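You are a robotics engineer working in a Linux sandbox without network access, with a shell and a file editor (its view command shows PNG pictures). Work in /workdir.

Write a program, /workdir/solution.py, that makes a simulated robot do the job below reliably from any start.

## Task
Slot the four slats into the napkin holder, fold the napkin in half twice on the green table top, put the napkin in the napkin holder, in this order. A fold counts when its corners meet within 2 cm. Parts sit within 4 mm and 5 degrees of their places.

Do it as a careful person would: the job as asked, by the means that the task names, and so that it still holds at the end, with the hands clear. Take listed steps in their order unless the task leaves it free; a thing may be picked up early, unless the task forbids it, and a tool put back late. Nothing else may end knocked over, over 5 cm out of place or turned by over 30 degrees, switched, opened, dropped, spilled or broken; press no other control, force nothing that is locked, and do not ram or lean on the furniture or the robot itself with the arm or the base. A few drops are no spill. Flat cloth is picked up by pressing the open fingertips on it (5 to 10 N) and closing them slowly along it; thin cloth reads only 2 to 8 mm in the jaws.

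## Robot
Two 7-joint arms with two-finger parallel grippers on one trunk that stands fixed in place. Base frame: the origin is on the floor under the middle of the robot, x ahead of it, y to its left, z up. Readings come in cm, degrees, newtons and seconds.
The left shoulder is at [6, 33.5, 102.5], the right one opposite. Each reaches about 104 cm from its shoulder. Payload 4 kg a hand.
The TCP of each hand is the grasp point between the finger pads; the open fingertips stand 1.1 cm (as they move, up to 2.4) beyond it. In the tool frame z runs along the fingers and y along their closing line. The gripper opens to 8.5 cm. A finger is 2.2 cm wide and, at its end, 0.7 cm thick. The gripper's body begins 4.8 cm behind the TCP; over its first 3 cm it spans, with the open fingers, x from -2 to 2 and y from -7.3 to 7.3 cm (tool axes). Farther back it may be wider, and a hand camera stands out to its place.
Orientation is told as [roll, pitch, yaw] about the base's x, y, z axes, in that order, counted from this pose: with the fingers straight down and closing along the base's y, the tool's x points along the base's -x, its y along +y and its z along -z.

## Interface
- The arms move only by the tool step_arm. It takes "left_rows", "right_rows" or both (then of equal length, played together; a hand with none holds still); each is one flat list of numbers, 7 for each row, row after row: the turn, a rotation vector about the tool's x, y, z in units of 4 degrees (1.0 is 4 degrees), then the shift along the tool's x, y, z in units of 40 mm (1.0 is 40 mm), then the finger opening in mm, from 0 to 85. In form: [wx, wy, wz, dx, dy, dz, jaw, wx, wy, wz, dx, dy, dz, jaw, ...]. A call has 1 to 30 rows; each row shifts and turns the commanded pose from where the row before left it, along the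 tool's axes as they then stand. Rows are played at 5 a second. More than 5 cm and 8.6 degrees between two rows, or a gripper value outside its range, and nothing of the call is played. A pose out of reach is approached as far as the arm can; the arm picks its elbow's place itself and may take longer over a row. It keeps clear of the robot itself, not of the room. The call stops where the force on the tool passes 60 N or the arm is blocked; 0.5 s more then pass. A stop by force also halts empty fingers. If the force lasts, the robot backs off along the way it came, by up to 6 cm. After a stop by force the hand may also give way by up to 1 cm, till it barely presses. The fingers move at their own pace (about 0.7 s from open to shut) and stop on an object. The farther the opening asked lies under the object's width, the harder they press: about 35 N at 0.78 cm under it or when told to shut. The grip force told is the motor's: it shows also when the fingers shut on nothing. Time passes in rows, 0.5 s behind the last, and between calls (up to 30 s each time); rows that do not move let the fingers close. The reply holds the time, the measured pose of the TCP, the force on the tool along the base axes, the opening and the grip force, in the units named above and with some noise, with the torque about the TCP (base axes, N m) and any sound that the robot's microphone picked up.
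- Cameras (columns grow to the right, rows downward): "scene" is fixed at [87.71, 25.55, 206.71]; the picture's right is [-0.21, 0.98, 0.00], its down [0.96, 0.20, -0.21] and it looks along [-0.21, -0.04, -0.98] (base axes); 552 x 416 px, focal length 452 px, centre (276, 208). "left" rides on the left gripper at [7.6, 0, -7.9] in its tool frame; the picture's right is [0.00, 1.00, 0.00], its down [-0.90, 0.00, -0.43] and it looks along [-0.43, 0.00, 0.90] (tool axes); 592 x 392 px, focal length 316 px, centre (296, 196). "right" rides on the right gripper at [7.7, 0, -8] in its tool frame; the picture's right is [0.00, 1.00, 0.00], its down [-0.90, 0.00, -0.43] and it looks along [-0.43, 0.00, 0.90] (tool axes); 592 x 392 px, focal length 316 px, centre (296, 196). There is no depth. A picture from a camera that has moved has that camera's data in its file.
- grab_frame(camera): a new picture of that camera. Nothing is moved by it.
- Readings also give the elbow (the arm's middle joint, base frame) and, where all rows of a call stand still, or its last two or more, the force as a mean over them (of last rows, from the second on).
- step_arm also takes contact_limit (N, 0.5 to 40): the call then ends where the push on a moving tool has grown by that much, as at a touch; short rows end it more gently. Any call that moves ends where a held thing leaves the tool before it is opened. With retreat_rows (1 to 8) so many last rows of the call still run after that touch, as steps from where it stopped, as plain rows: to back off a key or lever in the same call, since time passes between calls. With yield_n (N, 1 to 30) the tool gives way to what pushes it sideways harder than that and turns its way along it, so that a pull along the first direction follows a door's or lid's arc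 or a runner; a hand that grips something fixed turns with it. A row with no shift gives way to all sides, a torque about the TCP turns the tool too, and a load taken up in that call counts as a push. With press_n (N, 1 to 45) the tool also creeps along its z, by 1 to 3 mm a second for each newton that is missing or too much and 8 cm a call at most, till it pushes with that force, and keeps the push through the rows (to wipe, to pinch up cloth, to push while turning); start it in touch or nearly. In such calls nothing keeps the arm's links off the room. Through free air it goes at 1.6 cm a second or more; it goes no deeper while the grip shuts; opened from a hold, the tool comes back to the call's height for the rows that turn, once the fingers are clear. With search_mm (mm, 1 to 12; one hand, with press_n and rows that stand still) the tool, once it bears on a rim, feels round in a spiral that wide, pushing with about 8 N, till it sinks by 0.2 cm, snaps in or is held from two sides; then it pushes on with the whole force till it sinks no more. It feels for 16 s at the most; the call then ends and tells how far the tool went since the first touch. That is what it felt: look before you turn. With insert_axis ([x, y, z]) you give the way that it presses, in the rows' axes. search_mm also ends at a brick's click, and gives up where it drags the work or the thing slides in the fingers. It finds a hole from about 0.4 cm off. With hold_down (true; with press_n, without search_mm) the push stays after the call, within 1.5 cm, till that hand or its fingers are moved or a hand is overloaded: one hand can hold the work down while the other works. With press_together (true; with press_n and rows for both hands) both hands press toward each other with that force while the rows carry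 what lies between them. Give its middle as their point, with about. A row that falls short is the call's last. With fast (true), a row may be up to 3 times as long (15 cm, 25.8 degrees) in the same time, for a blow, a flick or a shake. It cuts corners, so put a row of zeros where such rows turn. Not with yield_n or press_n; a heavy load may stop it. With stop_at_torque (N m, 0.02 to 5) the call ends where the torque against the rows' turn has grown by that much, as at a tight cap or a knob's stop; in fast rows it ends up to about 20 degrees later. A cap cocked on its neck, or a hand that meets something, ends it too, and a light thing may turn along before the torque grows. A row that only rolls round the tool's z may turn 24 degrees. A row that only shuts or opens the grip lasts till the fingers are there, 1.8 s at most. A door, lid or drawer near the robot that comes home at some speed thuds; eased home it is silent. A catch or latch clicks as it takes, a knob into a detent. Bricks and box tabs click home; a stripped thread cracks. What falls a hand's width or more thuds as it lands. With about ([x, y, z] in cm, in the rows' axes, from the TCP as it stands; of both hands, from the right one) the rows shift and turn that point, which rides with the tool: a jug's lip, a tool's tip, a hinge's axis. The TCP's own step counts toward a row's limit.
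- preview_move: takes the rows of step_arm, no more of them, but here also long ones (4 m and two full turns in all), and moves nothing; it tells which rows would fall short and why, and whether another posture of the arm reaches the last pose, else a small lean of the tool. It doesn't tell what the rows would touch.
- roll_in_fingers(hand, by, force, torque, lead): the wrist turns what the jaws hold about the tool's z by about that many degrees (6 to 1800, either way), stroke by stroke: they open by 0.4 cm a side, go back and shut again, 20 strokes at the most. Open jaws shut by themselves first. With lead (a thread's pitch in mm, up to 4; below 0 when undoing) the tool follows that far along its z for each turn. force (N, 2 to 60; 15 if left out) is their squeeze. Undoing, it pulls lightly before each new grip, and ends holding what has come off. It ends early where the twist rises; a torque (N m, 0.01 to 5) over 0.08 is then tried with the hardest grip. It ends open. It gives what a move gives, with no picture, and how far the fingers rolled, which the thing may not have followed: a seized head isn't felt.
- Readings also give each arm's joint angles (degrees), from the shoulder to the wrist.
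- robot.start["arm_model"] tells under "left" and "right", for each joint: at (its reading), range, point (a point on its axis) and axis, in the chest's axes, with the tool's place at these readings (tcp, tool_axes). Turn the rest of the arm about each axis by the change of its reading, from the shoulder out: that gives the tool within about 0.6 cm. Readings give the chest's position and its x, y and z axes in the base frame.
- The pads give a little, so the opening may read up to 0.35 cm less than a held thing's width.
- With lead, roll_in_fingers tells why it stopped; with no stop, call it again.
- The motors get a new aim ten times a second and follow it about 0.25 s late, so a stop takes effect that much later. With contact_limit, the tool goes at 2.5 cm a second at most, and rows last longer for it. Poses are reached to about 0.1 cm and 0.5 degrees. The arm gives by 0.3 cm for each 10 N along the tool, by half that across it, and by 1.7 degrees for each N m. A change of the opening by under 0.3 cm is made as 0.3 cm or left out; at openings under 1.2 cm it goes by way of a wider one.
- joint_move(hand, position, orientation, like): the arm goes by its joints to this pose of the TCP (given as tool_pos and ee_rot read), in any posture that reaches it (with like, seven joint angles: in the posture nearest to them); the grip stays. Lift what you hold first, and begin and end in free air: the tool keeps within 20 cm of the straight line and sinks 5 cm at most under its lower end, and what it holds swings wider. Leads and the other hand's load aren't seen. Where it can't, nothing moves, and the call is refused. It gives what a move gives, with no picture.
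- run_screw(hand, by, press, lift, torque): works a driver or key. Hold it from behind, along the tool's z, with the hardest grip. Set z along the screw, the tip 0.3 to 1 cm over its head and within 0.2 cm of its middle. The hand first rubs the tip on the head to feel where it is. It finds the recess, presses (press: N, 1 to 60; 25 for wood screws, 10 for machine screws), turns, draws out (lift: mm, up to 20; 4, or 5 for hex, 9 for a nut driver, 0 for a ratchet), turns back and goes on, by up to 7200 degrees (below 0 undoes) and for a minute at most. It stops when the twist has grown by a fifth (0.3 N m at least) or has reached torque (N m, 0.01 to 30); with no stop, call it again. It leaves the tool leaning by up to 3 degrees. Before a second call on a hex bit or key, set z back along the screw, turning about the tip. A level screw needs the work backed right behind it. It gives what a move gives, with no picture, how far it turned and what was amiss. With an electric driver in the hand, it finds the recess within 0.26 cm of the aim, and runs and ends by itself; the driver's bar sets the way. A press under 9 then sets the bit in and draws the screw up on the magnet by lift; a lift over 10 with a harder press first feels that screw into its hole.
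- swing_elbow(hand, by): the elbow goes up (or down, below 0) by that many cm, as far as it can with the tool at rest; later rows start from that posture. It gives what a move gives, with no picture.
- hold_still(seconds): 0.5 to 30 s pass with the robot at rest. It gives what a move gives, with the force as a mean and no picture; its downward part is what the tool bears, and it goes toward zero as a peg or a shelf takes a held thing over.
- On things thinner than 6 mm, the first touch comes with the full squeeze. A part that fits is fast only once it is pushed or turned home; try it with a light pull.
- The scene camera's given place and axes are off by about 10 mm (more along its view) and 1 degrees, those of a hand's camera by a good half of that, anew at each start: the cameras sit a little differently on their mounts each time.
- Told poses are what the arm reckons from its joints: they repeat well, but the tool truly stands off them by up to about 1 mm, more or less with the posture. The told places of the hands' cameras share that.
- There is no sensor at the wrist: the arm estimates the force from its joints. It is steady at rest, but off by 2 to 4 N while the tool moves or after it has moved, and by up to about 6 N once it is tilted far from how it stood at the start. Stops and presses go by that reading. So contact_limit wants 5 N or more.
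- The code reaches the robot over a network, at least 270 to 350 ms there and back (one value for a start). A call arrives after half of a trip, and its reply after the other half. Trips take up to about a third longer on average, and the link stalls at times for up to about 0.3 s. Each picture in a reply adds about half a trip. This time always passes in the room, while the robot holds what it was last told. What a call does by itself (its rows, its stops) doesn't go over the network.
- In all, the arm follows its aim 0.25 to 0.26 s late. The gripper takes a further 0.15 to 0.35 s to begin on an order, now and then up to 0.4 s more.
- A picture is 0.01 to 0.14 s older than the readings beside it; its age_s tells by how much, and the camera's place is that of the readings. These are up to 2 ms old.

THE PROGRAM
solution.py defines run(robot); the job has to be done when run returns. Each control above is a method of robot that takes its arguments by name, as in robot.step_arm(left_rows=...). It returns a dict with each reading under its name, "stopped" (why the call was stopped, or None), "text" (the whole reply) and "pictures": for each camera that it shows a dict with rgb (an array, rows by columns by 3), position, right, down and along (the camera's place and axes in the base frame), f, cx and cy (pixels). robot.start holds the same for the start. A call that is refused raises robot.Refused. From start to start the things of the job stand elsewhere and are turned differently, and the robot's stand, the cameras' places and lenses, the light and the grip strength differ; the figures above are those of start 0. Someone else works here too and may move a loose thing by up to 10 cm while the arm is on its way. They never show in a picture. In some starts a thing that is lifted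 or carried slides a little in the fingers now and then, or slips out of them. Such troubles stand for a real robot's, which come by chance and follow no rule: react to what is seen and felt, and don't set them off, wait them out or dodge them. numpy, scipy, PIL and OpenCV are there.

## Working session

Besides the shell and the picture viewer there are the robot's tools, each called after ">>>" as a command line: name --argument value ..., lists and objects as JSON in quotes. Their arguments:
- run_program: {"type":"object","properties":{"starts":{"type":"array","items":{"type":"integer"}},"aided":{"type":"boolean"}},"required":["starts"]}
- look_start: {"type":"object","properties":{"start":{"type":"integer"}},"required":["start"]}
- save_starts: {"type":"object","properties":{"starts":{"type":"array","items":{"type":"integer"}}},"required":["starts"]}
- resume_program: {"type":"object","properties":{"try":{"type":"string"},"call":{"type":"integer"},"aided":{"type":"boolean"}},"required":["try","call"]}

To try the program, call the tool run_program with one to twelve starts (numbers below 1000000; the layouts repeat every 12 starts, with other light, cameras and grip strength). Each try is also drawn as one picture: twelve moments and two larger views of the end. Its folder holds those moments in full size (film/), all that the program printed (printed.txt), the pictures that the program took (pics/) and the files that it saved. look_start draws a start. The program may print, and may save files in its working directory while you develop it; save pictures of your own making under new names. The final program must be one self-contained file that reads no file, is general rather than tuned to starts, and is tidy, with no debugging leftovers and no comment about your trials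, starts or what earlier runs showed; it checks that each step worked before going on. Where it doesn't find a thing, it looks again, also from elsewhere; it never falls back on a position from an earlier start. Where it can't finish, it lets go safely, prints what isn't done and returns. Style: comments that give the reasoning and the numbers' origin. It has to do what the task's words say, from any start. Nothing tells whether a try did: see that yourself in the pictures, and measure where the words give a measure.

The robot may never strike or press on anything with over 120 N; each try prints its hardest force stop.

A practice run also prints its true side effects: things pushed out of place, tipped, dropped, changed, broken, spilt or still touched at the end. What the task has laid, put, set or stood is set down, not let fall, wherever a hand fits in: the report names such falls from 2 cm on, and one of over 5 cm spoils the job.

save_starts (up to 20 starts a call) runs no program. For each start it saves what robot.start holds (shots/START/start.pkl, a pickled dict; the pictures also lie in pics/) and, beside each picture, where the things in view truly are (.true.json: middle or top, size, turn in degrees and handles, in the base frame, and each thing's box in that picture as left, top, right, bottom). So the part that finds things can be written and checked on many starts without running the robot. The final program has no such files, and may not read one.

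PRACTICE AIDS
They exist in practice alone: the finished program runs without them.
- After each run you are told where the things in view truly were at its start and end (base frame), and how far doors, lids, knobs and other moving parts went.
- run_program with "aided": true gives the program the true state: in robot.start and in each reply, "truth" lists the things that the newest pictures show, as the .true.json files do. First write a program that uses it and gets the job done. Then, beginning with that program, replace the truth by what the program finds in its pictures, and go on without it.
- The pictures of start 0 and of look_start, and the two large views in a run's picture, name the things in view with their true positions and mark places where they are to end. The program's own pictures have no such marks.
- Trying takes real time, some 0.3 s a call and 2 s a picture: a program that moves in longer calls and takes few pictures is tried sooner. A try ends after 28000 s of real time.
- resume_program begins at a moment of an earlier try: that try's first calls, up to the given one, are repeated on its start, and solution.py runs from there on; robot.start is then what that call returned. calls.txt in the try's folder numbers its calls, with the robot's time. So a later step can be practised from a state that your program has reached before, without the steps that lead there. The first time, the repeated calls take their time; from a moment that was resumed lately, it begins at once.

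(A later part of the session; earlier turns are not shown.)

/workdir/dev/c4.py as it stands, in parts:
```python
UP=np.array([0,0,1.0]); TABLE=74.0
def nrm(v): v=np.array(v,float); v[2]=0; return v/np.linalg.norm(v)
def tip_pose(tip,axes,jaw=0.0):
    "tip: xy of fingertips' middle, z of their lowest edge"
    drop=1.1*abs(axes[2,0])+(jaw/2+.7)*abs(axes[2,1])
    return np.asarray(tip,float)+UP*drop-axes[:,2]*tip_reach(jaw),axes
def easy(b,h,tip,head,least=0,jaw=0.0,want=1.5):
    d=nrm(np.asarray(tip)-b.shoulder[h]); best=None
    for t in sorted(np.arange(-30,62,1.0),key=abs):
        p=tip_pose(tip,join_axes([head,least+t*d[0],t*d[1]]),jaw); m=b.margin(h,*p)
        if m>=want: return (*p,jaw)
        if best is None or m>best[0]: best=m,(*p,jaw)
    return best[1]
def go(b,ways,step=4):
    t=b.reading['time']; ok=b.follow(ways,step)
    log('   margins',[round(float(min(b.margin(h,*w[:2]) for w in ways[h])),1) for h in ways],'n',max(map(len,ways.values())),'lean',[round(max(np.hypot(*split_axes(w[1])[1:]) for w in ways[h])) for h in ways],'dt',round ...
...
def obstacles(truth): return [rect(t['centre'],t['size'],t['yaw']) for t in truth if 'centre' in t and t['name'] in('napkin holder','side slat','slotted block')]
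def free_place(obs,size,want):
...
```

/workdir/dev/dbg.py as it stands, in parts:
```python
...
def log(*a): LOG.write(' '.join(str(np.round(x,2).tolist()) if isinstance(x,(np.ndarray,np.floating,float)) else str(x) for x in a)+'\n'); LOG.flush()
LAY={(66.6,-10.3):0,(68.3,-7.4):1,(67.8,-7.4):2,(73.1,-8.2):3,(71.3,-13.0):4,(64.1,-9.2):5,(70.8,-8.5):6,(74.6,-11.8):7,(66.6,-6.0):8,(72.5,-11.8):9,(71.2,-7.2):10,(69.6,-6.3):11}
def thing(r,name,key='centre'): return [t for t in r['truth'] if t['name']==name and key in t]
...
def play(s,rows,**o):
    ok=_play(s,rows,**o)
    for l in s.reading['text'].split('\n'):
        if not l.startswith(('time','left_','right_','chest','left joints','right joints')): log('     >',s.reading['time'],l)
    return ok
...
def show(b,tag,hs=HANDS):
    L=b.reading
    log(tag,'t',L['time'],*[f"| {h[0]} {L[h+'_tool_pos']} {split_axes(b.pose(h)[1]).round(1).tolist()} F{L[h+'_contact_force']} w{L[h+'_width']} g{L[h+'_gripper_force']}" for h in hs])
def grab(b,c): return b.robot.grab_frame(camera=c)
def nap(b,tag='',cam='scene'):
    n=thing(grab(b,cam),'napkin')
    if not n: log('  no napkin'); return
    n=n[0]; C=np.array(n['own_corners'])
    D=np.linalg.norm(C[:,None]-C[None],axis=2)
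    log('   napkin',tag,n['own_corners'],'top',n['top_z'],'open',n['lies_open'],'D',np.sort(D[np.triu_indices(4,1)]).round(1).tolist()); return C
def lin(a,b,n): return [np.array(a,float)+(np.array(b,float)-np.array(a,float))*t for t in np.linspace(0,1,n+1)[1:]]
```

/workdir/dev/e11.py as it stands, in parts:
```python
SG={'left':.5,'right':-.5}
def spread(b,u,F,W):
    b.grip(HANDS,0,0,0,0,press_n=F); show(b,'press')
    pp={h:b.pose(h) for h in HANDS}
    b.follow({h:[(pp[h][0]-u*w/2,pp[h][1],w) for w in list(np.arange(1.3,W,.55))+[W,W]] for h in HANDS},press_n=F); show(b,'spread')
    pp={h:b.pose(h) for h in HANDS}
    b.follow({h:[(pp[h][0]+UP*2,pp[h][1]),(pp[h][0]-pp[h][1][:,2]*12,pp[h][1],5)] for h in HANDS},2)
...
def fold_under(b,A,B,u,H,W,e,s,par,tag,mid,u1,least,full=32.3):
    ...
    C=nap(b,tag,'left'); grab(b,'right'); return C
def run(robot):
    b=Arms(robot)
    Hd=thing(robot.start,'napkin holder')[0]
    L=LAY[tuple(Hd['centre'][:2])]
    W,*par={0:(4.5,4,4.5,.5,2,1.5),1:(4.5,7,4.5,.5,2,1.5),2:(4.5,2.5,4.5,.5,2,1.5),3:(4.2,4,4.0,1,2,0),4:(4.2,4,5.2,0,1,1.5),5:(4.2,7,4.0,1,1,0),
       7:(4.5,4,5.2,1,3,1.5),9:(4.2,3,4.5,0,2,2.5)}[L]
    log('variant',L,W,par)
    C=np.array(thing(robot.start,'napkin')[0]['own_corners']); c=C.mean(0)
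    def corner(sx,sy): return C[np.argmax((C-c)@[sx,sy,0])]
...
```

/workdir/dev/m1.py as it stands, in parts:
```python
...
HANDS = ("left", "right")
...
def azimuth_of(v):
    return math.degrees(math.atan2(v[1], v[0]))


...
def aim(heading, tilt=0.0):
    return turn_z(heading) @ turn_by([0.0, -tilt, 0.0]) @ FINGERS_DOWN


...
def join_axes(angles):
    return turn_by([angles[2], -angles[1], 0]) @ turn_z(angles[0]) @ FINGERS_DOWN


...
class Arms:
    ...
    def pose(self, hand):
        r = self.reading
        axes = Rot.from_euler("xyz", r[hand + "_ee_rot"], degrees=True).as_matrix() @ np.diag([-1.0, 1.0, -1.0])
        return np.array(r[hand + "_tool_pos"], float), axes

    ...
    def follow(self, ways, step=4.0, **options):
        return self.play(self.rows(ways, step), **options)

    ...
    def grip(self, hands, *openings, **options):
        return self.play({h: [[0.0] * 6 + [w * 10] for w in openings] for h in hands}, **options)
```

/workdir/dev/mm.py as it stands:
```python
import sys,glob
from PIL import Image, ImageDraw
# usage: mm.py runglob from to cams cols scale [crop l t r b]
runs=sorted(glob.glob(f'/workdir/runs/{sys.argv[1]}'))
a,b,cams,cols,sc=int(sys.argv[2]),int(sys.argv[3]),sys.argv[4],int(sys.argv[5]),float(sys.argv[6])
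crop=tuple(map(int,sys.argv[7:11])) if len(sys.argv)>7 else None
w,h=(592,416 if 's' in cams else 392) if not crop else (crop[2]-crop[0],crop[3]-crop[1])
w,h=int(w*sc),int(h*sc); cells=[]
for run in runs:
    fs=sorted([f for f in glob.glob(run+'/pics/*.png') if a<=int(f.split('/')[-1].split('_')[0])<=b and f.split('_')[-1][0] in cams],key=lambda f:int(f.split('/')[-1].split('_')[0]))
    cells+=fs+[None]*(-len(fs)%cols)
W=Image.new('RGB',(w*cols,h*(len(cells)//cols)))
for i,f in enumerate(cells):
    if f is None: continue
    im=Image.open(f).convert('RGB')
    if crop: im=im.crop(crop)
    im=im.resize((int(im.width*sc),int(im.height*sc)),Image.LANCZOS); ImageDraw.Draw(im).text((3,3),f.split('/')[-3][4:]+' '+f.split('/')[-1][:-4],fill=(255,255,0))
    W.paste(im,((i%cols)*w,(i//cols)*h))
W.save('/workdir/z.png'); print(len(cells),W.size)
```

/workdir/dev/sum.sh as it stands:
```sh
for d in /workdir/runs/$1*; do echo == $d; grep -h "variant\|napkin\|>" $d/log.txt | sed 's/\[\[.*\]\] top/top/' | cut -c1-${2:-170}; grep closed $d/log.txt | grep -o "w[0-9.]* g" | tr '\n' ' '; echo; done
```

>>> run_program --starts '[0,1,2,3,4,5,7,9]' --aided true

```text
start 0: the program ran to its end; ended at 142 s after 69 calls; force stops 0; side effects: none; picture: runs/011_start0/film.png
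truly, at the start (base frame, cm): napkin holder middle [66.6, -10.3, 76.1], turned -163.0 degrees; side slat middle [60.1, 56.7, 76.6], turned -126.0 degrees; side slat middle [62.8, 54.7, 76.6], turned -126.0 degrees; side slat middle [65.6, 52.7, 76.6], turned -126.0 degrees; side slat middle [68.3, 50.7, 76.6], turned -126.0 degrees; napkin middle [67.0, 25.1, 74.0], its own corners [[51.0, 42.4, 74.1], [50.0, 10.1, 74.1], [82.2, 8.5, 74.1], [83.2, 40.8, 74.1]], 100% lying open; green table top top [79.8, 25.0, 74.0], turned -90.0 degrees; napkin holder top [66.6, -10.3, 75.0], turned -163.0 degrees; slotted block middle [64.2, 53.7, 74.9], turned -126.0 degrees
truly, at the end (base frame, cm): napkin holder middle [66.6, -10.3, 76.1], turned -163.0 degrees; side slat middle [60.1, 56.7, 76.6], turned -126.0 degrees; side slat middle [62.8, 54.7, 76.6], turned -126.0 degrees; side slat middle [65.6, 52.7, 76.6], turned -126.0 degrees; side slat middle [68.3, 50.7, 76.6], turned -126.0 degrees; napkin middle [70.0, -8.7, 76.2], its own corners [[64.9, -6.7, 75.1], [64.6, -21.4, 75.1], [64.1, -17.2, 75.0], [65.0, -5.9, 75.1]], 30% lying open; green table top top [79.8, 25.0, 74.0], turned -90.0 degrees; napkin holder top [66.6, -10.3, 75.0], turned -163.0 degrees

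start 1: the program ran to its end; ended at 156 s after 69 calls; force stops 0; side effects: none; picture: runs/011_start1/film.png
truly, at the start (base frame, cm): napkin holder middle [68.3, -7.4, 76.1], turned 18.0 degrees; side slat middle [57.0, 60.3, 76.6], turned -104.0 degrees; side slat middle [60.3, 59.5, 76.6], turned -104.0 degrees; side slat middle [63.6, 58.7, 76.6], turned -104.0 degrees; side slat middle [66.9, 57.9, 76.6], turned -104.0 degrees; napkin middle [74.6, 28.8, 74.0], its own corners [[58.4, 45.9, 74.1], [57.7, 13.6, 74.1], [90.0, 12.3, 74.1], [90.6, 44.6, 74.1]], 100% lying open; green table top top [79.8, 30.0, 74.0], turned -90.0 degrees; napkin holder top [68.3, -7.4, 75.0], turned 18.0 degrees; slotted block middle [62.0, 59.1, 74.9], turned -104.0 degrees
truly, at the end (base frame, cm): napkin holder middle [68.3, -7.4, 76.1], turned 18.0 degrees; side slat middle [57.0, 60.3, 76.6], turned -104.0 degrees; side slat middle [60.3, 59.5, 76.6], turned -104.0 degrees; side slat middle [63.6, 58.7, 76.6], turned -104.0 degrees; side slat middle [66.9, 57.9, 76.6], turned -104.0 degrees; napkin middle [70.7, -12.6, 76.8], its own corners [[64.3, -12.8, 75.1], [63.9, -13.4, 75.0], [68.2, -11.2, 75.1], [73.0, -20.1, 75.1]], 20% lying open; green table top top [79.8, 30.0, 74.0], turned -90.0 degrees; napkin holder top [68.3, -7.4, 75.0], turned 18.0 degrees; green cased muffin middle [64.3, -56.5, 77.1], turned -160.0 degrees; blue cased muffin middle [72.3, -56.5, 77.1], turned -176.0 degrees; green cased muffin middle [56.3, -56.5, 77.1], turned 12.0 degrees

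start 2: the program ran to its end; ended at 154 s after 69 calls; force stops 0; side effects: none; picture: runs/011_start2/film.png
truly, at the start (base frame, cm): napkin holder middle [67.8, -7.4, 76.1], turned 89.0 degrees; side slat middle [63.6, 58.1, 76.6], turned -122.0 degrees; side slat middle [66.5, 56.3, 76.6], turned -122.0 degrees; side slat middle [69.4, 54.5, 76.6], turned -122.0 degrees; side slat middle [72.3, 52.7, 76.6], turned -122.0 degrees; napkin middle [76.3, 25.7, 74.0], its own corners [[60.6, 43.4, 74.1], [58.9, 11.1, 74.1], [91.1, 8.8, 74.1], [92.9, 41.1, 74.1]], 100% lying open; green table top top [79.8, 25.0, 74.0], turned -90.0 degrees; napkin holder top [67.8, -7.4, 75.0], turned 89.0 degrees; slotted block middle [68.0, 55.4, 74.9], turned -122.0 degrees
truly, at the end (base frame, cm): napkin holder middle [67.8, -7.4, 76.1], turned 89.0 degrees; side slat middle [63.6, 58.1, 76.6], turned -122.0 degrees; side slat middle [66.5, 56.3, 76.6], turned -122.0 degrees; side slat middle [69.4, 54.5, 76.6], turned -122.0 degrees; side slat middle [72.3, 52.7, 76.6], turned -122.0 degrees; napkin middle [68.6, -6.5, 76.1], its own corners [[61.7, -3.0, 75.1], [58.7, -15.5, 75.2], [70.7, -10.5, 75.1], [67.3, 4.0, 74.1]], 33% lying open; green table top top [79.8, 25.0, 74.0], turned -90.0 degrees; napkin holder top [67.8, -7.4, 75.0], turned 89.0 degrees

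start 3: the program ran to its end; ended at 173 s after 69 calls; force stops 0; side effects: none; picture: runs/011_start3/film.png
truly, at the start (base frame, cm): napkin holder middle [73.1, -8.2, 76.1], turned 153.0 degrees; side slat middle [64.3, 61.3, 76.6], turned -123.0 degrees; side slat middle [67.1, 59.5, 76.6], turned -123.0 degrees; side slat middle [70.0, 57.6, 76.6], turned -123.0 degrees; side slat middle [72.9, 55.8, 76.6], turned -123.0 degrees; napkin middle [70.3, 25.0, 74.0], its own corners [[53.8, 41.9, 74.1], [53.6, 9.5, 74.1], [85.9, 8.7, 74.1], [86.1, 41.0, 74.1]], 100% lying open; green table top top [79.8, 25.0, 74.0], turned -90.0 degrees; napkin holder top [73.1, -8.2, 75.0], turned 153.0 degrees
truly, at the end (base frame, cm): napkin holder middle [73.1, -8.2, 76.1], turned 153.0 degrees; side slat middle [64.3, 61.3, 76.6], turned -123.0 degrees; side slat middle [67.1, 59.5, 76.6], turned -123.0 degrees; side slat middle [70.0, 57.6, 76.6], turned -123.0 degrees; side slat middle [72.9, 55.8, 76.6], turned -123.0 degrees; napkin middle [73.4, -7.8, 76.2], its own corners [[69.9, 2.7, 75.1], [69.6, -14.3, 75.1], [66.6, -12.6, 75.2], [74.0, 3.6, 75.4]], 29% lying open; green table top top [79.8, 25.0, 74.0], turned -90.0 degrees; napkin holder top [73.1, -8.2, 75.0], turned 153.0 degrees

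start 4: the program ran to its end; ended at 154 s after 69 calls; force stops 0; side effects: none; picture: runs/011_start4/film.png
truly, at the start (base frame, cm): napkin holder middle [71.3, -13.0, 76.1], turned -146.0 degrees; side slat middle [58.3, 53.5, 76.6], turned -100.0 degrees; side slat middle [61.7, 52.9, 76.6], turned -100.0 degrees; side slat middle [65.0, 52.3, 76.6], turned -100.0 degrees; side slat middle [68.4, 51.7, 76.6], turned -100.0 degrees; napkin middle [74.4, 24.7, 74.0], its own corners [[56.8, 40.4, 74.1], [58.9, 8.2, 74.1], [91.1, 9.6, 74.1], [89.1, 41.8, 74.1]], 100% lying open; green table top top [79.8, 25.0, 74.0], turned -90.0 degrees; napkin holder top [71.3, -13.0, 75.0], turned -146.0 degrees; slotted block middle [63.3, 52.6, 74.9], turned -100.0 degrees
truly, at the end (base frame, cm): napkin holder middle [71.3, -13.0, 76.1], turned -146.0 degrees; side slat middle [58.3, 53.5, 76.6], turned -100.0 degrees; side slat middle [61.7, 52.9, 76.6], turned -100.0 degrees; side slat middle [65.0, 52.3, 76.6], turned -100.0 degrees; side slat middle [68.4, 51.7, 76.6], turned -100.0 degrees; napkin middle [69.3, 16.6, 74.9], its own corners [[53.3, 12.7, 74.4], [64.7, 16.4, 74.2], [66.8, 18.5, 74.8], [69.4, 7.5, 74.1]], 39% lying open; green table top top [79.8, 25.0, 74.0], turned -90.0 degrees; napkin holder top [71.3, -13.0, 75.0], turned -146.0 degrees

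start 5: the program ran to its end; ended at 151 s after 69 calls; force stops 0; side effects: none; picture: runs/011_start5/film.png
truly, at the start (base frame, cm): napkin holder middle [64.1, -9.2, 76.1], turned 2.0 degrees; side slat middle [57.2, 52.8, 76.6], turned -73.0 degrees; side slat middle [60.4, 53.8, 76.6], turned -73.0 degrees; side slat middle [63.7, 54.8, 76.6], turned -73.0 degrees; side slat middle [66.9, 55.8, 76.6], turned -73.0 degrees; napkin middle [70.3, 24.9, 74.0], its own corners [[53.8, 41.9, 74.1], [53.6, 9.5, 74.1], [85.9, 8.6, 74.1], [86.2, 41.0, 74.1]], 100% lying open; green table top top [79.8, 25.0, 74.0], turned -90.0 degrees; napkin holder top [64.1, -9.2, 75.0], turned 2.0 degrees; slotted block middle [62.1, 54.3, 74.9], turned -73.0 degrees
truly, at the end (base frame, cm): napkin holder middle [64.1, -9.2, 76.1], turned 2.0 degrees; side slat middle [57.2, 52.8, 76.6], turned -73.0 degrees; side slat middle [60.4, 53.8, 76.6], turned -73.0 degrees; side slat middle [63.7, 54.8, 76.6], turned -73.0 degrees; side slat middle [66.9, 55.8, 76.6], turned -73.0 degrees; napkin middle [66.6, -6.0, 76.5], its own corners [[68.6, -1.0, 75.2], [54.1, -15.7, 75.8], [74.3, -13.8, 75.1], [69.6, 7.1, 74.1]], 32% lying open; green table top top [79.8, 25.0, 74.0], turned -90.0 degrees; napkin holder top [64.1, -9.2, 75.0], turned 2.0 degrees

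start 7: the program ran to its end; ended at 154 s after 69 calls; force stops 0; side effects: none; picture: runs/011_start7/film.png
truly, at the start (base frame, cm): napkin holder middle [74.6, -11.8, 76.1], turned 75.0 degrees; side slat middle [63.4, 54.5, 76.6], turned -97.0 degrees; side slat middle [66.8, 54.1, 76.6], turned -97.0 degrees; side slat middle [70.2, 53.7, 76.6], turned -97.0 degrees; side slat middle [73.6, 53.3, 76.6], turned -97.0 degrees; napkin middle [67.2, 26.1, 74.0], its own corners [[51.0, 43.2, 74.1], [50.3, 11.0, 74.1], [82.6, 9.6, 74.1], [83.3, 42.0, 74.1]], 100% lying open; green table top top [79.8, 25.0, 74.0], turned -90.0 degrees; napkin holder top [74.6, -11.8, 75.0], turned 75.0 degrees; slotted block middle [68.5, 53.9, 74.9], turned -97.0 degrees
truly, at the end (base frame, cm): napkin holder middle [74.6, -11.8, 76.1], turned 75.0 degrees; side slat middle [63.4, 54.5, 76.6], turned -97.0 degrees; side slat middle [66.8, 54.1, 76.6], turned -97.0 degrees; side slat middle [70.2, 53.7, 76.6], turned -97.0 degrees; side slat middle [73.6, 53.3, 76.6], turned -97.0 degrees; napkin middle [76.1, -14.2, 75.8], its own corners [[70.6, -12.3, 75.1], [65.2, -18.2, 75.1], [67.9, -13.9, 75.2], [68.8, -15.4, 75.1]], 28% lying open; green table top top [79.8, 25.0, 74.0], turned -90.0 degrees; napkin holder top [74.6, -11.8, 75.0], turned 75.0 degrees

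start 9: the program ran to its end; ended at 153 s after 69 calls; force stops 0; side effects: none; picture: runs/011_start9/film.png
truly, at the start (base frame, cm): napkin holder middle [72.5, -11.8, 76.1], turned -162.0 degrees; side slat middle [57.8, 57.2, 76.6], turned -74.0 degrees; side slat middle [61.1, 58.1, 76.6], turned -74.0 degrees; side slat middle [64.4, 59.1, 76.6], turned -74.0 degrees; side slat middle [67.6, 60.0, 76.6], turned -74.0 degrees; napkin middle [70.3, 25.0, 74.0], its own corners [[53.8, 41.9, 74.1], [53.6, 9.5, 74.1], [85.9, 8.7, 74.1], [86.1, 41.0, 74.1]], 100% lying open; green table top top [79.8, 25.0, 74.0], turned -90.0 degrees; napkin holder top [72.5, -11.8, 75.0], turned -162.0 degrees; slotted block middle [62.7, 58.6, 74.9], turned -74.0 degrees
truly, at the end (base frame, cm): napkin holder middle [72.5, -11.8, 76.1], turned -162.0 degrees; side slat middle [57.8, 57.2, 76.6], turned -74.0 degrees; side slat middle [61.1, 58.1, 76.6], turned -74.0 degrees; side slat middle [64.4, 59.1, 76.6], turned -74.0 degrees; side slat middle [67.6, 60.0, 76.6], turned -74.0 degrees; napkin middle [73.9, -9.9, 76.3], its own corners [[71.8, -3.7, 75.1], [71.7, -18.6, 75.1], [77.4, -19.2, 75.2], [71.8, -10.9, 75.1]], 25% lying open; green table top top [79.8, 25.0, 74.0], turned -90.0 degrees; napkin holder top [72.5, -11.8, 75.0], turned -162.0 degrees
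```

```bash
cd /workdir; sh dev/sum.sh 011 130 | grep -v "hang\|half\|==" | sed 's/   napkin //' | awk '/variant/{print ""}{printf "%s | ", $0}' 
```

```text
variant 0 4.5 [4, 4.5, 0.5, 2, 1.5] | f1down top 76.1 open 0.52 D [3.0, 3.5, 31.8, 32.1, 32.3, 32.4] | f1 top 75.8 open 0.53 D [0.4, 1.0, 31.9, 31.9, 32.2, 32.2] | f2down top 77.7 open 0.25 D [1.1, 2.0, 2.8, 5.2, 5.2, 5.7] | f2 top 76.8 open 0.27 D [2.2, 2.3, 2.5, 3.4, 5.1, 5.7] | f3over top 90.1 open 0.21 D [0.8, 3.8, 17.2, 17.5, 20.3, 20.8] | f3down top 79.9 open 0.28 D [0.8, 3.8, 10.8, 11.6, 14.2, 14.9] | f3 top 79.8 open 0.3 D [0.8, 4.2, 10.5, 11.3, 14.7, 15.5] | w0.2 g w0.2 g w0.24 g w0.2 g w0.0 g w0.24 g  | 
variant 1 4.5 [7, 4.5, 0.5, 2, 1.5] | f1down top 76.1 open 0.52 D [3.1, 3.7, 31.6, 31.6, 32.2, 32.6] | f1 top 76.1 open 0.51 D [1.1, 1.5, 31.1, 31.2, 31.9, 32.0] | f2down top 77.7 open 0.33 D [4.4, 11.3, 12.4, 15.2, 15.5, 15.7] |      > 110.7 stops so far: 1 |      > 110.7 stopped in row 7 (left hand): the arm was blocked (arm near the other arm); the commanded pose is now the measured on | f2 top 77.7 open 0.36 D [6.1, 9.7, 12.0, 14.9, 15.7, 16.6] |      > 121.1 stops so far: 1 |      > 123.7 stops so far: 1 |      > 125.2 stops so far: 1 |      > 127.1 stops so far: 1 |      > 131.7 stops so far: 1 |      > 133.1 stops so far: 1 |      > 137.5 stops so far: 1 |      > 143.1 stops so far: 1 | f3over top 89.4 open 0.22 D [3.6, 6.9, 7.3, 13.1, 13.3, 16.0] |      > 147.9 stops so far: 1 | f3down top 81.8 open 0.17 D [1.1, 4.0, 4.2, 9.1, 9.2, 10.2] |      > 150.0 stops so far: 1 |      > 152.4 stops so far: 1 |      > 154.5 stops so far: 1 | f3 top 81.0 open 0.2 D [0.7, 4.2, 4.8, 10.1, 11.3, 11.4] | w0.2 g w0.2 g w0.2 g w0.24 g w0.0 g w0.24 g  | 
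variant 2 4.5 [2.5, 4.5, 0.5, 2, 1.5] | f1down top 76.0 open 0.52 D [3.0, 3.7, 32.1, 32.3, 32.3, 32.5] | f1 top 75.7 open 0.54 D [0.2, 2.1, 32.1, 32.1, 32.2, 32.3] | f2down top 77.7 open 0.27 D [7.0, 7.2, 11.8, 11.9, 15.8, 17.8] | f2 top 77.1 open 0.28 D [5.4, 7.6, 11.8, 13.1, 15.9, 18.0] | f3over top 90.1 open 0.25 D [6.9, 9.0, 16.1, 18.1, 19.1, 23.3] | f3down top 79.2 open 0.29 D [9.2, 9.8, 11.2, 11.5, 15.0, 19.7] | f3 top 79.2 open 0.33 D [9.0, 11.7, 12.9, 13.0, 14.9, 21.3] | w0.2 g w0.2 g w0.2 g w0.27 g w0.0 g w0.82 g  | 
variant 3 4.2 [4, 4.0, 1, 2, 0] | f1down top 76.1 open 0.5 D [2.8, 3.3, 31.8, 31.9, 32.0, 32.4] | f1 top 75.9 open 0.52 D [0.7, 0.8, 31.6, 31.7, 31.9, 32.1] | f2down top 77.5 open 0.31 D [7.1, 8.1, 9.6, 10.7, 17.5, 19.5] |      > 117.7 left hand out of reach, approached as far as the arm can: row 6 (row 6: the arm would meet the other arm; short by 0. | f2 top 77.5 open 0.32 D [7.0, 8.0, 9.8, 9.8, 17.3, 19.4] | f3over top 89.3 open 0.28 D [2.2, 7.6, 20.8, 22.3, 22.8, 23.8] | f3down top 79.5 open 0.27 D [2.5, 2.6, 15.2, 16.7, 17.4, 18.7] | f3 top 79.4 open 0.29 D [3.4, 4.2, 15.7, 17.0, 17.8, 18.4] | w0.2 g w0.2 g w0.2 g w0.16 g w0.0 g w0.24 g  | 
variant 4 4.2 [4, 5.2, 0, 1, 1.5] | f1down top 76.0 open 0.53 D [3.1, 3.5, 31.6, 31.8, 31.9, 32.4] | f1 top 75.9 open 0.53 D [0.7, 1.0, 31.7, 31.7, 32.0, 32.1] | f2down top 78.8 open 0.36 D [2.2, 9.5, 11.1, 13.1, 14.5, 17.5] | f2 top 78.2 open 0.39 D [2.9, 9.9, 11.1, 12.2, 14.7, 17.2] |      > 122.8 stopped in row 2 (left hand): the held thing left the tool; the commanded pose is now the measured one | f3over top 78.1 open 0.39 D [3.0, 10.1, 11.3, 12.0, 14.7, 16.9] | f3down top 78.1 open 0.39 D [3.0, 10.1, 11.3, 12.0, 14.7, 16.9] | f3 top 78.1 open 0.39 D [3.0, 10.1, 11.3, 12.0, 14.7, 16.9] | w0.2 g w0.2 g w0.2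 g w0.65 g w2.96 g w2.96 g  | 
variant 5 4.2 [7, 4.0, 1, 1, 0] | f1down top 76.1 open 0.52 D [2.9, 3.4, 31.6, 31.7, 32.1, 32.6] | f1 top 76.1 open 0.51 D [0.7, 1.5, 31.3, 31.5, 32.0, 32.2] | f2down top 77.5 open 0.27 D [5.1, 7.1, 10.2, 12.5, 15.7, 16.9] | f2 top 77.7 open 0.27 D [4.8, 5.8, 9.3, 13.6, 16.0, 17.3] | f3over top 89.9 open 0.2 D [10.1, 12.0, 13.1, 18.4, 21.6, 27.8] | f3down top 81.5 open 0.29 D [8.2, 13.8, 16.1, 18.6, 21.2, 26.2] | f3 top 81.1 open 0.32 D [8.2, 14.0, 20.3, 20.7, 21.4, 27.6] | w0.2 g w0.2 g w0.2 g w0.52 g w0.8 g w0.2 g  | 
variant 7 4.5 [4, 5.2, 1, 3, 1.5] | f1down top 76.6 open 0.53 D [3.4, 5.1, 30.0, 30.4, 31.4, 32.4] | f1 top 76.0 open 0.55 D [2.3, 2.6, 30.6, 31.6, 31.6, 32.7] | f2down top 77.8 open 0.24 D [2.4, 3.8, 4.2, 6.6, 7.6, 8.7] | f2 top 77.6 open 0.27 D [3.3, 4.3, 5.7, 5.7, 6.3, 9.5] | f3over top 90.4 open 0.25 D [3.7, 5.6, 16.6, 16.8, 17.2, 17.4] | f3down top 79.2 open 0.26 D [1.7, 2.2, 3.6, 4.3, 5.6, 7.8] | f3 top 79.1 open 0.28 D [1.8, 3.1, 3.6, 4.6, 5.1, 8.0] | w0.19 g w0.19 g w0.24 g w0.19 g w0.0 g w0.29 g  | 
variant 9 4.2 [3, 4.5, 0, 2, 2.5] | f1down top 76.0 open 0.51 D [3.3, 3.9, 31.7, 31.9, 32.2, 32.4] | f1 top 75.9 open 0.52 D [2.0, 2.0, 31.4, 31.5, 32.0, 32.0] | f2down top 77.6 open 0.29 D [4.5, 6.4, 8.9, 10.5, 13.1, 19.0] | f2 top 77.9 open 0.3 D [2.4, 6.8, 8.5, 10.5, 12.1, 18.9] | f3over top 91.0 open 0.15 D [3.9, 7.5, 13.3, 13.8, 17.6, 18.0] | f3down top 79.5 open 0.22 D [5.6, 7.1, 7.4, 9.9, 14.5, 16.3] | f3 top 79.6 open 0.25 D [5.7, 7.2, 7.7, 10.0, 14.9, 16.5] | w0.2 g w0.2 g w0.2 g w0.67 g w0.45 g w0.48 g  | 
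```

```bash
cd /workdir && for s in 0 2 3 5; do echo == $s; grep "napkin f[12]" runs/011_start$s/log.txt | tail -5| sed 's/ top.*//'; done; python3 dev/mm.py '011_start[0235]' 27 66 lrs 8 0.4
```

```text
== 0
   napkin f1 [[52.2, 39.5, 74.2], [52.6, 7.6, 74.2], [51.6, 7.3, 74.1], [51.8, 39.5, 74.1]]
   napkin f2hang [[53.1, 10.3, 76.8], [53.6, 7.6, 102.2], [52.2, 8.3, 101.1], [54.2, 9.8, 75.7]]
   napkin f2half [[52.1, 15.2, 74.1], [53.5, 28.9, 82.6], [52.2, 29.8, 81.5], [55.3, 10.8, 74.1]]
   napkin f2down [[51.9, 15.2, 74.1], [54.5, 16.1, 74.6], [53.5, 16.4, 74.2], [54.9, 10.9, 74.1]]
   napkin f2 [[51.4, 15.3, 74.1], [53.4, 13.8, 74.2], [53.4, 16.1, 74.2], [52.9, 10.4, 74.1]]
== 2
   napkin f1 [[53.1, 39.8, 74.2], [51.2, 7.8, 74.2], [49.1, 8.0, 74.1], [53.1, 40.0, 74.1]]
   napkin f2hang [[52.7, 9.6, 76.6], [52.3, 8.2, 102.0], [62.9, 7.0, 94.2], [59.3, 11.0, 74.0]]
   napkin f2half [[51.9, 12.5, 74.1], [54.2, 29.4, 82.4], [64.5, 26.5, 74.9], [62.3, 8.2, 74.1]]
   napkin f2down [[51.7, 13.4, 74.1], [58.9, 13.6, 74.2], [67.3, 22.0, 74.3], [61.7, 7.2, 74.1]]
   napkin f2 [[51.2, 12.0, 74.1], [58.7, 10.5, 74.1], [67.1, 20.5, 74.2], [61.2, 5.7, 74.1]]
== 3
   napkin f1 [[54.0, 41.9, 74.1], [53.0, 10.0, 74.2], [52.2, 9.9, 74.1], [53.4, 41.6, 74.1]]
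   napkin f2hang [[53.6, 11.0, 76.9], [54.1, 10.4, 101.8], [68.7, 7.8, 87.5], [68.5, 12.0, 74.1]]
   napkin f2half [[52.8, 14.5, 74.6], [54.8, 31.6, 82.1], [68.1, 20.7, 75.5], [71.4, 12.3, 74.1]]
   napkin f2down [[53.7, 18.3, 74.6], [63.2, 16.7, 74.1], [71.1, 16.5, 75.7], [71.2, 9.6, 74.1]]
   napkin f2 [[53.8, 15.6, 74.6], [63.2, 12.9, 74.3], [71.0, 14.4, 75.3], [71.4, 7.5, 74.1]]
== 5
   napkin f1 [[53.2, 39.5, 74.2], [52.9, 7.5, 74.2], [52.2, 7.3, 74.1], [51.9, 38.8, 74.1]]
   napkin f2hang [[55.2, 9.6, 76.6], [53.9, 7.6, 101.9], [67.7, 4.9, 94.8], [60.2, 12.4, 74.8]]
   napkin f2half [[52.4, 16.3, 74.1], [54.1, 28.0, 83.4], [65.4, 25.2, 74.2], [60.8, 11.4, 74.1]]
   napkin f2down [[52.4, 16.5, 74.1], [57.5, 17.2, 74.2], [66.6, 25.7, 74.2], [61.0, 11.0, 74.1]]
   napkin f2 [[52.9, 12.8, 74.1], [57.7, 13.2, 74.2], [66.3, 23.8, 74.2], [61.2, 8.6, 74.1]]
64 (1888, 1328)
```

View /workdir/z.png

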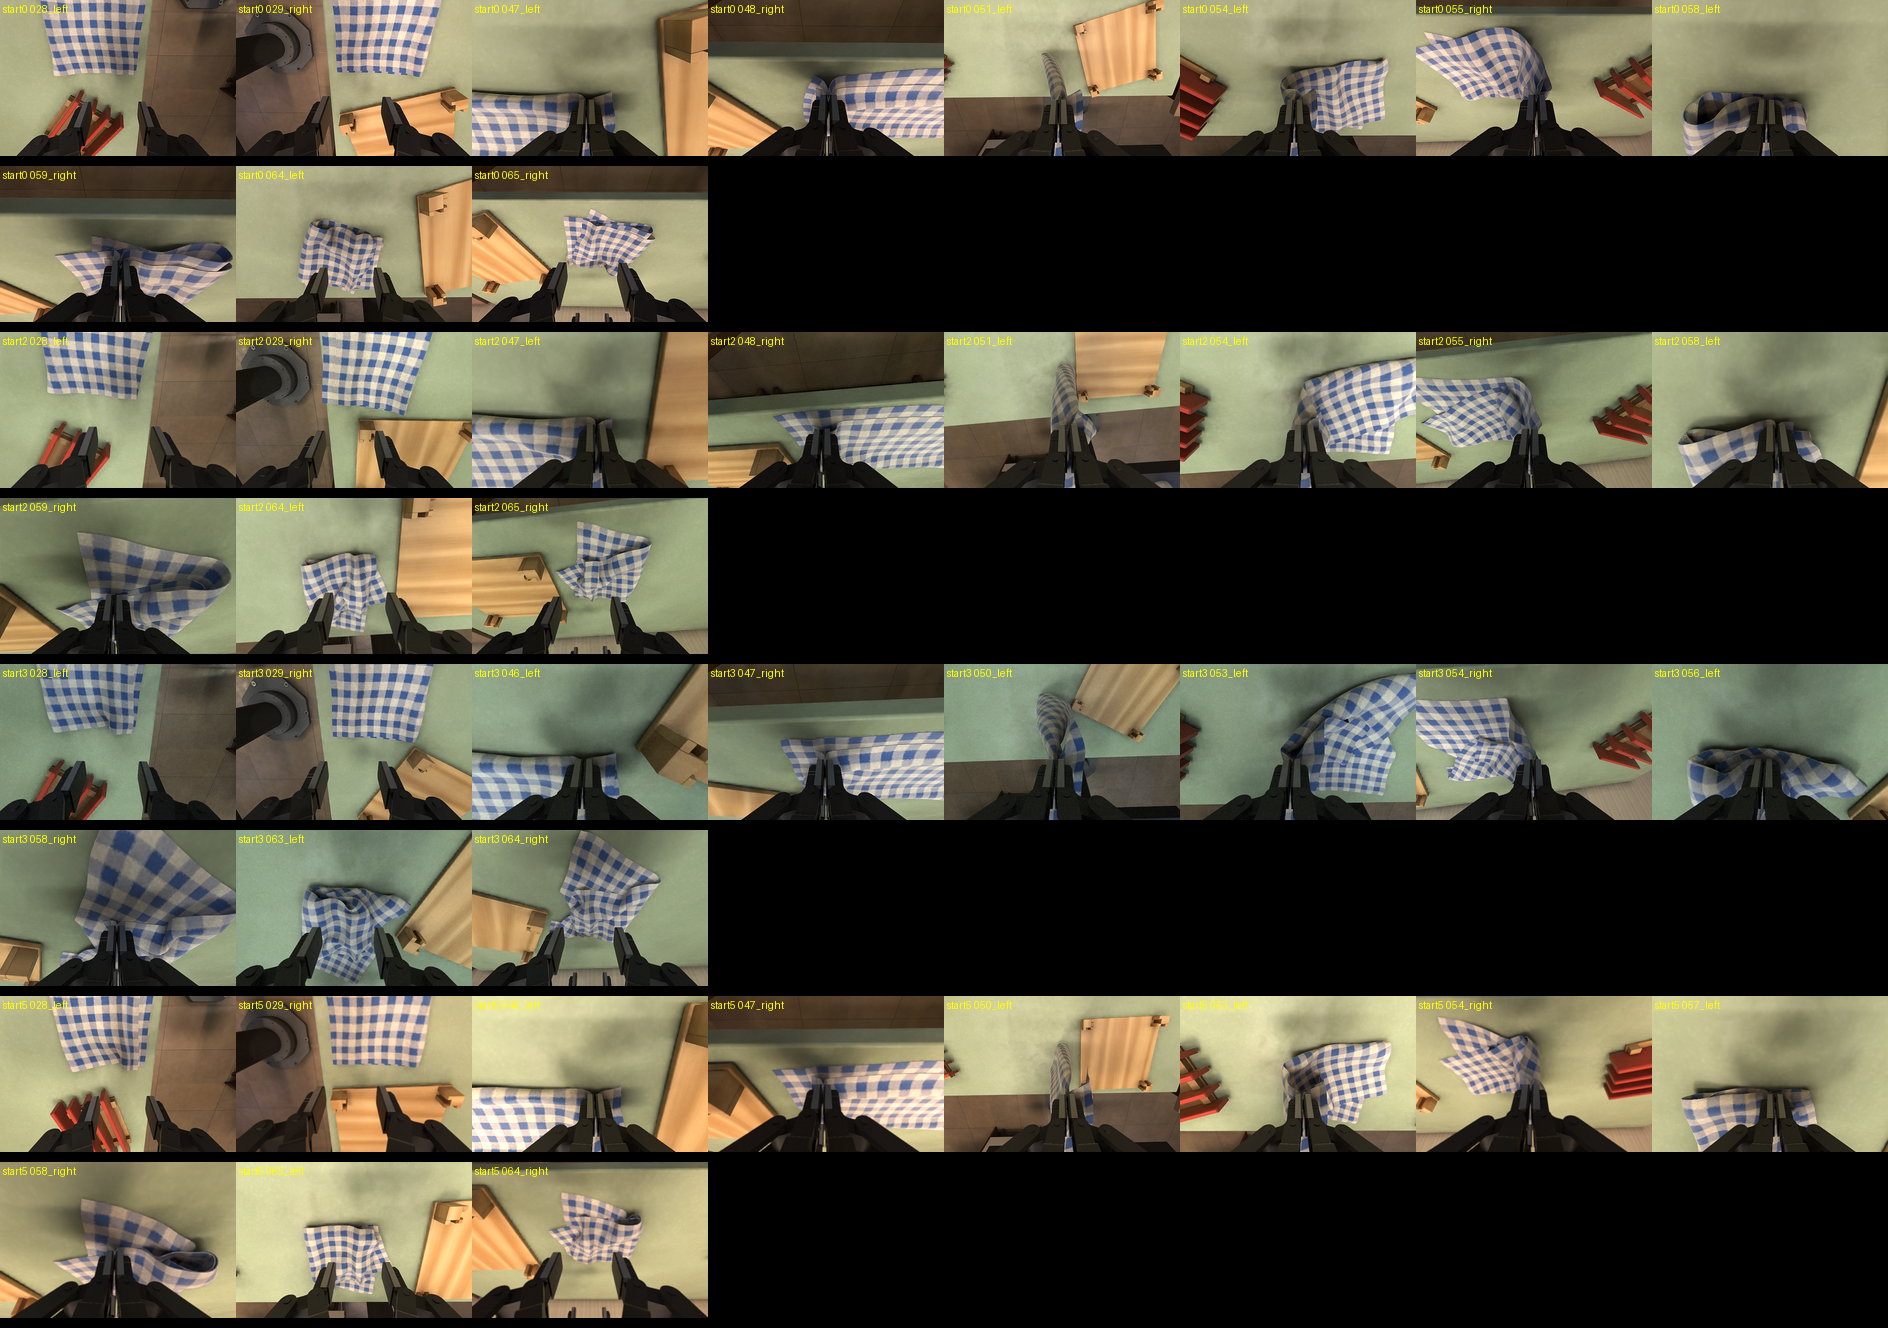

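```bash
cd /workdir && python3 - <<'E'
s=open('dev/e11.py').read()
s=s[:s.index("def run(robot)")]
s+='''
def sweep(b,h,pin,u,head,W,lean,F,still=True):
    "pin: where the inner pad's face stands; u inward"
    R=join_axes([head,*(u[:2]*lean)]); g=pin-u*W/2; g[2]=74.0
    go(b,{h:[(*tip_pose(g+UP*8,R,W),W),(*tip_pose(g+UP*2,R,W),W)]},3)
    b.follow({h:[(*tip_pose(g+UP*.3,R,W),W)]},1)
    b.grip([h],*[W]*5,press_n=F); show(b,'pressed',[h]); p,R=b.pose(h)
    ws=list(np.linspace(W,0,int(W/.55)+1)[1:])+[0,0]
    b.follow({h:[(p+u*(W-w)/2*still,R,w) for w in ws]},press_n=F); show(b,'closed',[h]); p,R=b.pose(h)
    b.follow({h:[(p+UP*1.5,R)]},.5)
    nap(b,'swept',h)
    t=p+R[:,2]*2.42; t[2]=74.1; return t
def unroll(b,u,F):
    pp={h:b.pose(h) for h in HANDS}
    b.follow({h:[(pp[h][0]+u*.5,pp[h][1],1.4),(pp[h][0]+u*.7+UP*.2,pp[h][1],2.0),(pp[h][0]+u*1.5+UP*.2,pp[h][1]),(pp[h][0]+u*2.4+UP*.2,pp[h][1])] for h in HANDS},.7)
    nap(b,'toppled','right')
    b.grip(HANDS,2,2,2,2,press_n=F)
    pp={h:b.pose(h) for h in HANDS}
    b.follow({h:[(pp[h][0]-u*(w-2)/2,pp[h][1],w) for w in list(np.arange(2.6,6.3,.6))+[6.2,6.2]] for h in HANDS},press_n=F)
    pp={h:b.pose(h) for h in HANDS}
    b.follow({h:[(pp[h][0]+UP*2,pp[h][1]),(pp[h][0]-pp[h][1][:,2]*12,pp[h][1],5)] for h in HANDS},2)
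def run(robot):
    b=Arms(robot)
    Hd=thing(robot.start,'napkin holder')[0]
    L=LAY[tuple(Hd['centre'][:2])]
    lean,F,mode,depth,W,still={0:(5,8,'under',3.2,4.3,1),1:(0,8,'over',3.2,4.3,1),2:(9,8,'under',3.2,4.3,1),3:(5,12,'over',3.2,4.3,1),4:(5,5,'under',3.2,4.3,1),5:(9,8,'over',3.2,4.3,1),
       7:(0,16,'under',5.4,4.5,1),9:(0,16,'under',5.4,4.5,0),11:(5,8,'over',2.0,3.2,1)}[L]
    log('variant',L,lean,F,mode,depth,W,still)
    C=np.array(thing(robot.start,'napkin')[0]['own_corners']); c=C.mean(0)
    def corner(sx,sy): return C[np.argmax((C-c)@[sx,sy,0])]
    A,B=corner(-1,1),corner(-1,-1); v=nrm(A-B); u=np.cross(v,UP); phi=azimuth_of(v)
    obs=obstacles(robot.start['truth']); X=np.array([1.,0,0]); Y=np.array([0,1.,0])
    p=free_place(obs,[19,34.6],[63.5,24])+Y*1.5
    b.follow({'left':[([50,45,98],aim(-90,0))],'right':[([50,5,98],aim(90,10))]})
    C1=fold_under(b,A,B,u,{'left':phi-180,'right':phi},4.3,3.25,(1.5,1.5),(4,4.6,.5,1.5,1),'f1',p-X*9.5,X,{'left':0,'right':0})
    if 'mock' in robot.start: C1=np.array([p+[-9.5,16,0]]*2+[p+[-9.5,-16,0]]*2)
    near=C1[np.argsort(C1@v)]
    B2=near[:2].mean(0); far=near[2:].mean(0); u=nrm(far-B2); v=np.cross(u,UP); phi=azimuth_of(v); B2[2]=74.1
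    H={'left':phi,'right':phi+180}; least={'left':0,'right':26}
    b.follow({'left':[(B2+v*12+[0,22,20],aim(phi,8))],'right':[(B2+[-4,-6,16],aim(phi+180,0))]})
    G={'right':sweep(b,'right',B2+u*depth+v*1.7,u,H['right'],W,lean,F,still)}
    go(b,{'right':[easy(b,'right',G['right']+UP*1.2,H['right'],26)]})
    G['left']=sweep(b,'left',B2+u*depth+v*14,u,H['left'],W,lean,F,still)
    c=(G['left']+G['right'])/2; span=12.1; hem=depth if depth<4 else 4.85; Lh=32.3-hem
    def ways(pts): return {h:[easy(b,h,k+v*span*SG[h],H[h],least[h]) for k in pts] for h in HANDS}
    if mode=='over':
        end=far+v*7.85; end[2]=74.6
        go(b,ways([c+UP*1.2+(end+UP*1.5-c-UP*1.2)*t+UP*11*(1-abs(2*t-1)**1.6) for t in np.linspace(0,1,15)[1:9]]))
        C=nap(b,'f2half','right'); end=C[np.argsort(C[:,2])[:2]].mean(0)+v*7.85; end[2]=74.6
        go(b,ways([c+UP*1.2+(end+UP*1.5-c-UP*1.2)*t+UP*11*(1-abs(2*t-1)**1.6) for t in np.linspace(0,1,22)[13:]]+[end]))
        nap(b,'f2down','right'); grab(b,'left'); pp={h:b.pose(h) for h in HANDS}
        b.grip(HANDS,1.6)
        b.follow({h:[(pp[h][0]-pp[h][1][:,2]*3,pp[h][1]),(pp[h][0]-pp[h][1][:,2]*12,pp[h][1],5)] for h in HANDS},1)
    else:
        e0=c-u*depth
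        k1=c+u*3+UP*Lh*.6; k2=e0+UP*(Lh+1.5); k2b=e0+u*3+UP*(Lh-2); k2c=e0+u*10+UP*(Lh-4); k3=e0+u*24+UP*(Lh-17.6)
        go(b,ways(lin(c+UP*1.2,k1,9)+lin(k1,k2,7))); nap(b,'f2hang','left')
        go(b,ways(lin(k2,k2b,5)+lin(k2b,k2c,7)+lin(k2c,k3,14)))
        C=nap(b,'f2half','right'); grab(b,'left')
        end=C[np.argsort(C[:,2])[:2]].mean(0)+v*7.85+u*hem; end[2]=74.6; p1=end-u*.5+UP*1.6
        go(b,ways([k3+(p1-k3)*t+(UP-u)*.707*4*t*(1-t) for t in np.linspace(0,1,15)[1:]]+lin(p1,end,3))); nap(b,'f2down','right'); grab(b,'left')
        if depth<4: unroll(b,u,4)
        else: spread(b,u,4,4.6)
    nap(b,'f2','right'); grab(b,'left')
'''
open('dev/e12.py','w').write(s)
E
sed -i "s/if not l.startswith((/if 'stops so far' not in l and not l.startswith((/" dev/dbg.py
cat dev/m1.py dev/dbg.py dev/c4.py dev/e12.py > solution.py; for s in 0 1 2 3 4 5 7 9 11; do python3 dev/mock.py $s >/dev/null;  grep "margins" /tmp/mock/log.txt | tail -n +5| cut -c11-100 | tr '\n' ';' | tr -s ' '; echo; done
```

```text
 [5.4] n 2 lean [5] dt 2.1; [6.3] n 1 lean [26] dt 1.7; [4.8] n 2 lean [5] dt 2.9; [1.5, 7.0] n 16 lean [7, 26] dt 4.1; [1.5, 1.5] n 26 lean [6, 32] dt 6.1; [9.7, 1.6] n 17 lean [0, 31] dt 4.3;
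 [4.1] n 2 lean [0] dt 2.1; [7.6] n 1 lean [26] dt 1.7; [6.9] n 2 lean [0] dt 2.9; [8.8, 1.5] n 8 lean [0, 31] dt 2.5; [6.2, 1.6] n 10 lean [0, 29] dt 3.1;
 [4.8] n 2 lean [9] dt 2.1; [6.7] n 1 lean [26] dt 1.7; [4.3] n 2 lean [9] dt 2.9; [1.5, 7.4] n 16 lean [7, 26] dt 4.3; [1.5, 1.5] n 26 lean [6, 33] dt 6.1; [5.3, 1.5] n 17 lean [0, 33] dt 4.3;
 [5.4] n 2 lean [5] dt 2.1; [8.0] n 1 lean [26] dt 1.7; [6.3] n 2 lean [5] dt 2.9; [9.0, 1.6] n 8 lean [0, 31] dt 2.5; [8.5, 4.6] n 10 lean [0, 26] dt 3.3;
 [5.3] n 2 lean [5] dt 2.1; [5.9] n 1 lean [26] dt 1.7; [4.4] n 2 lean [5] dt 2.9; [1.7, 6.5] n 16 lean [8, 26] dt 4.1; [1.6, 1.6] n 26 lean [7, 31] dt 6.1; [7.0, 1.5] n 17 lean [0, 30] dt 4.3;
 [4.7] n 2 lean [9] dt 2.1; [6.5] n 1 lean [26] dt 1.7; [4.1] n 2 lean [9] dt 2.9; [8.2, 1.8] n 8 lean [0, 28] dt 2.7; [8.2, 4.6] n 10 lean [0, 26] dt 3.3;
 [4.4] n 2 lean [0] dt 2.3; [7.4] n 1 lean [26] dt 1.7; [6.8] n 2 lean [0] dt 2.9; [1.6, 8.1] n 16 lean [6, 26] dt 4.1; [1.7, 1.5] n 26 lean [5, 32] dt 6.1; [10.1, 1.6] n 17 lean [0, 31] dt 4.3;
 [4.4] n 2 lean [0] dt 2.3; [6.4] n 1 lean [26] dt 1.7; [6.8] n 2 lean [0] dt 2.9; [1.6, 7.1] n 16 lean [7, 26] dt 4.1; [1.6, 1.5] n 26 lean [6, 29] dt 6.1; [9.8, 1.5] n 17 lean [0, 29] dt 4.3;
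 [5.7] n 2 lean [5] dt 2.1; [6.8] n 1 lean [26] dt 1.7; [5.5] n 2 lean [5] dt 2.9; [8.4, 1.7] n 8 lean [0, 29] dt 2.5; [8.3, 4.6] n 10 lean [0, 26] dt 3.3;
```

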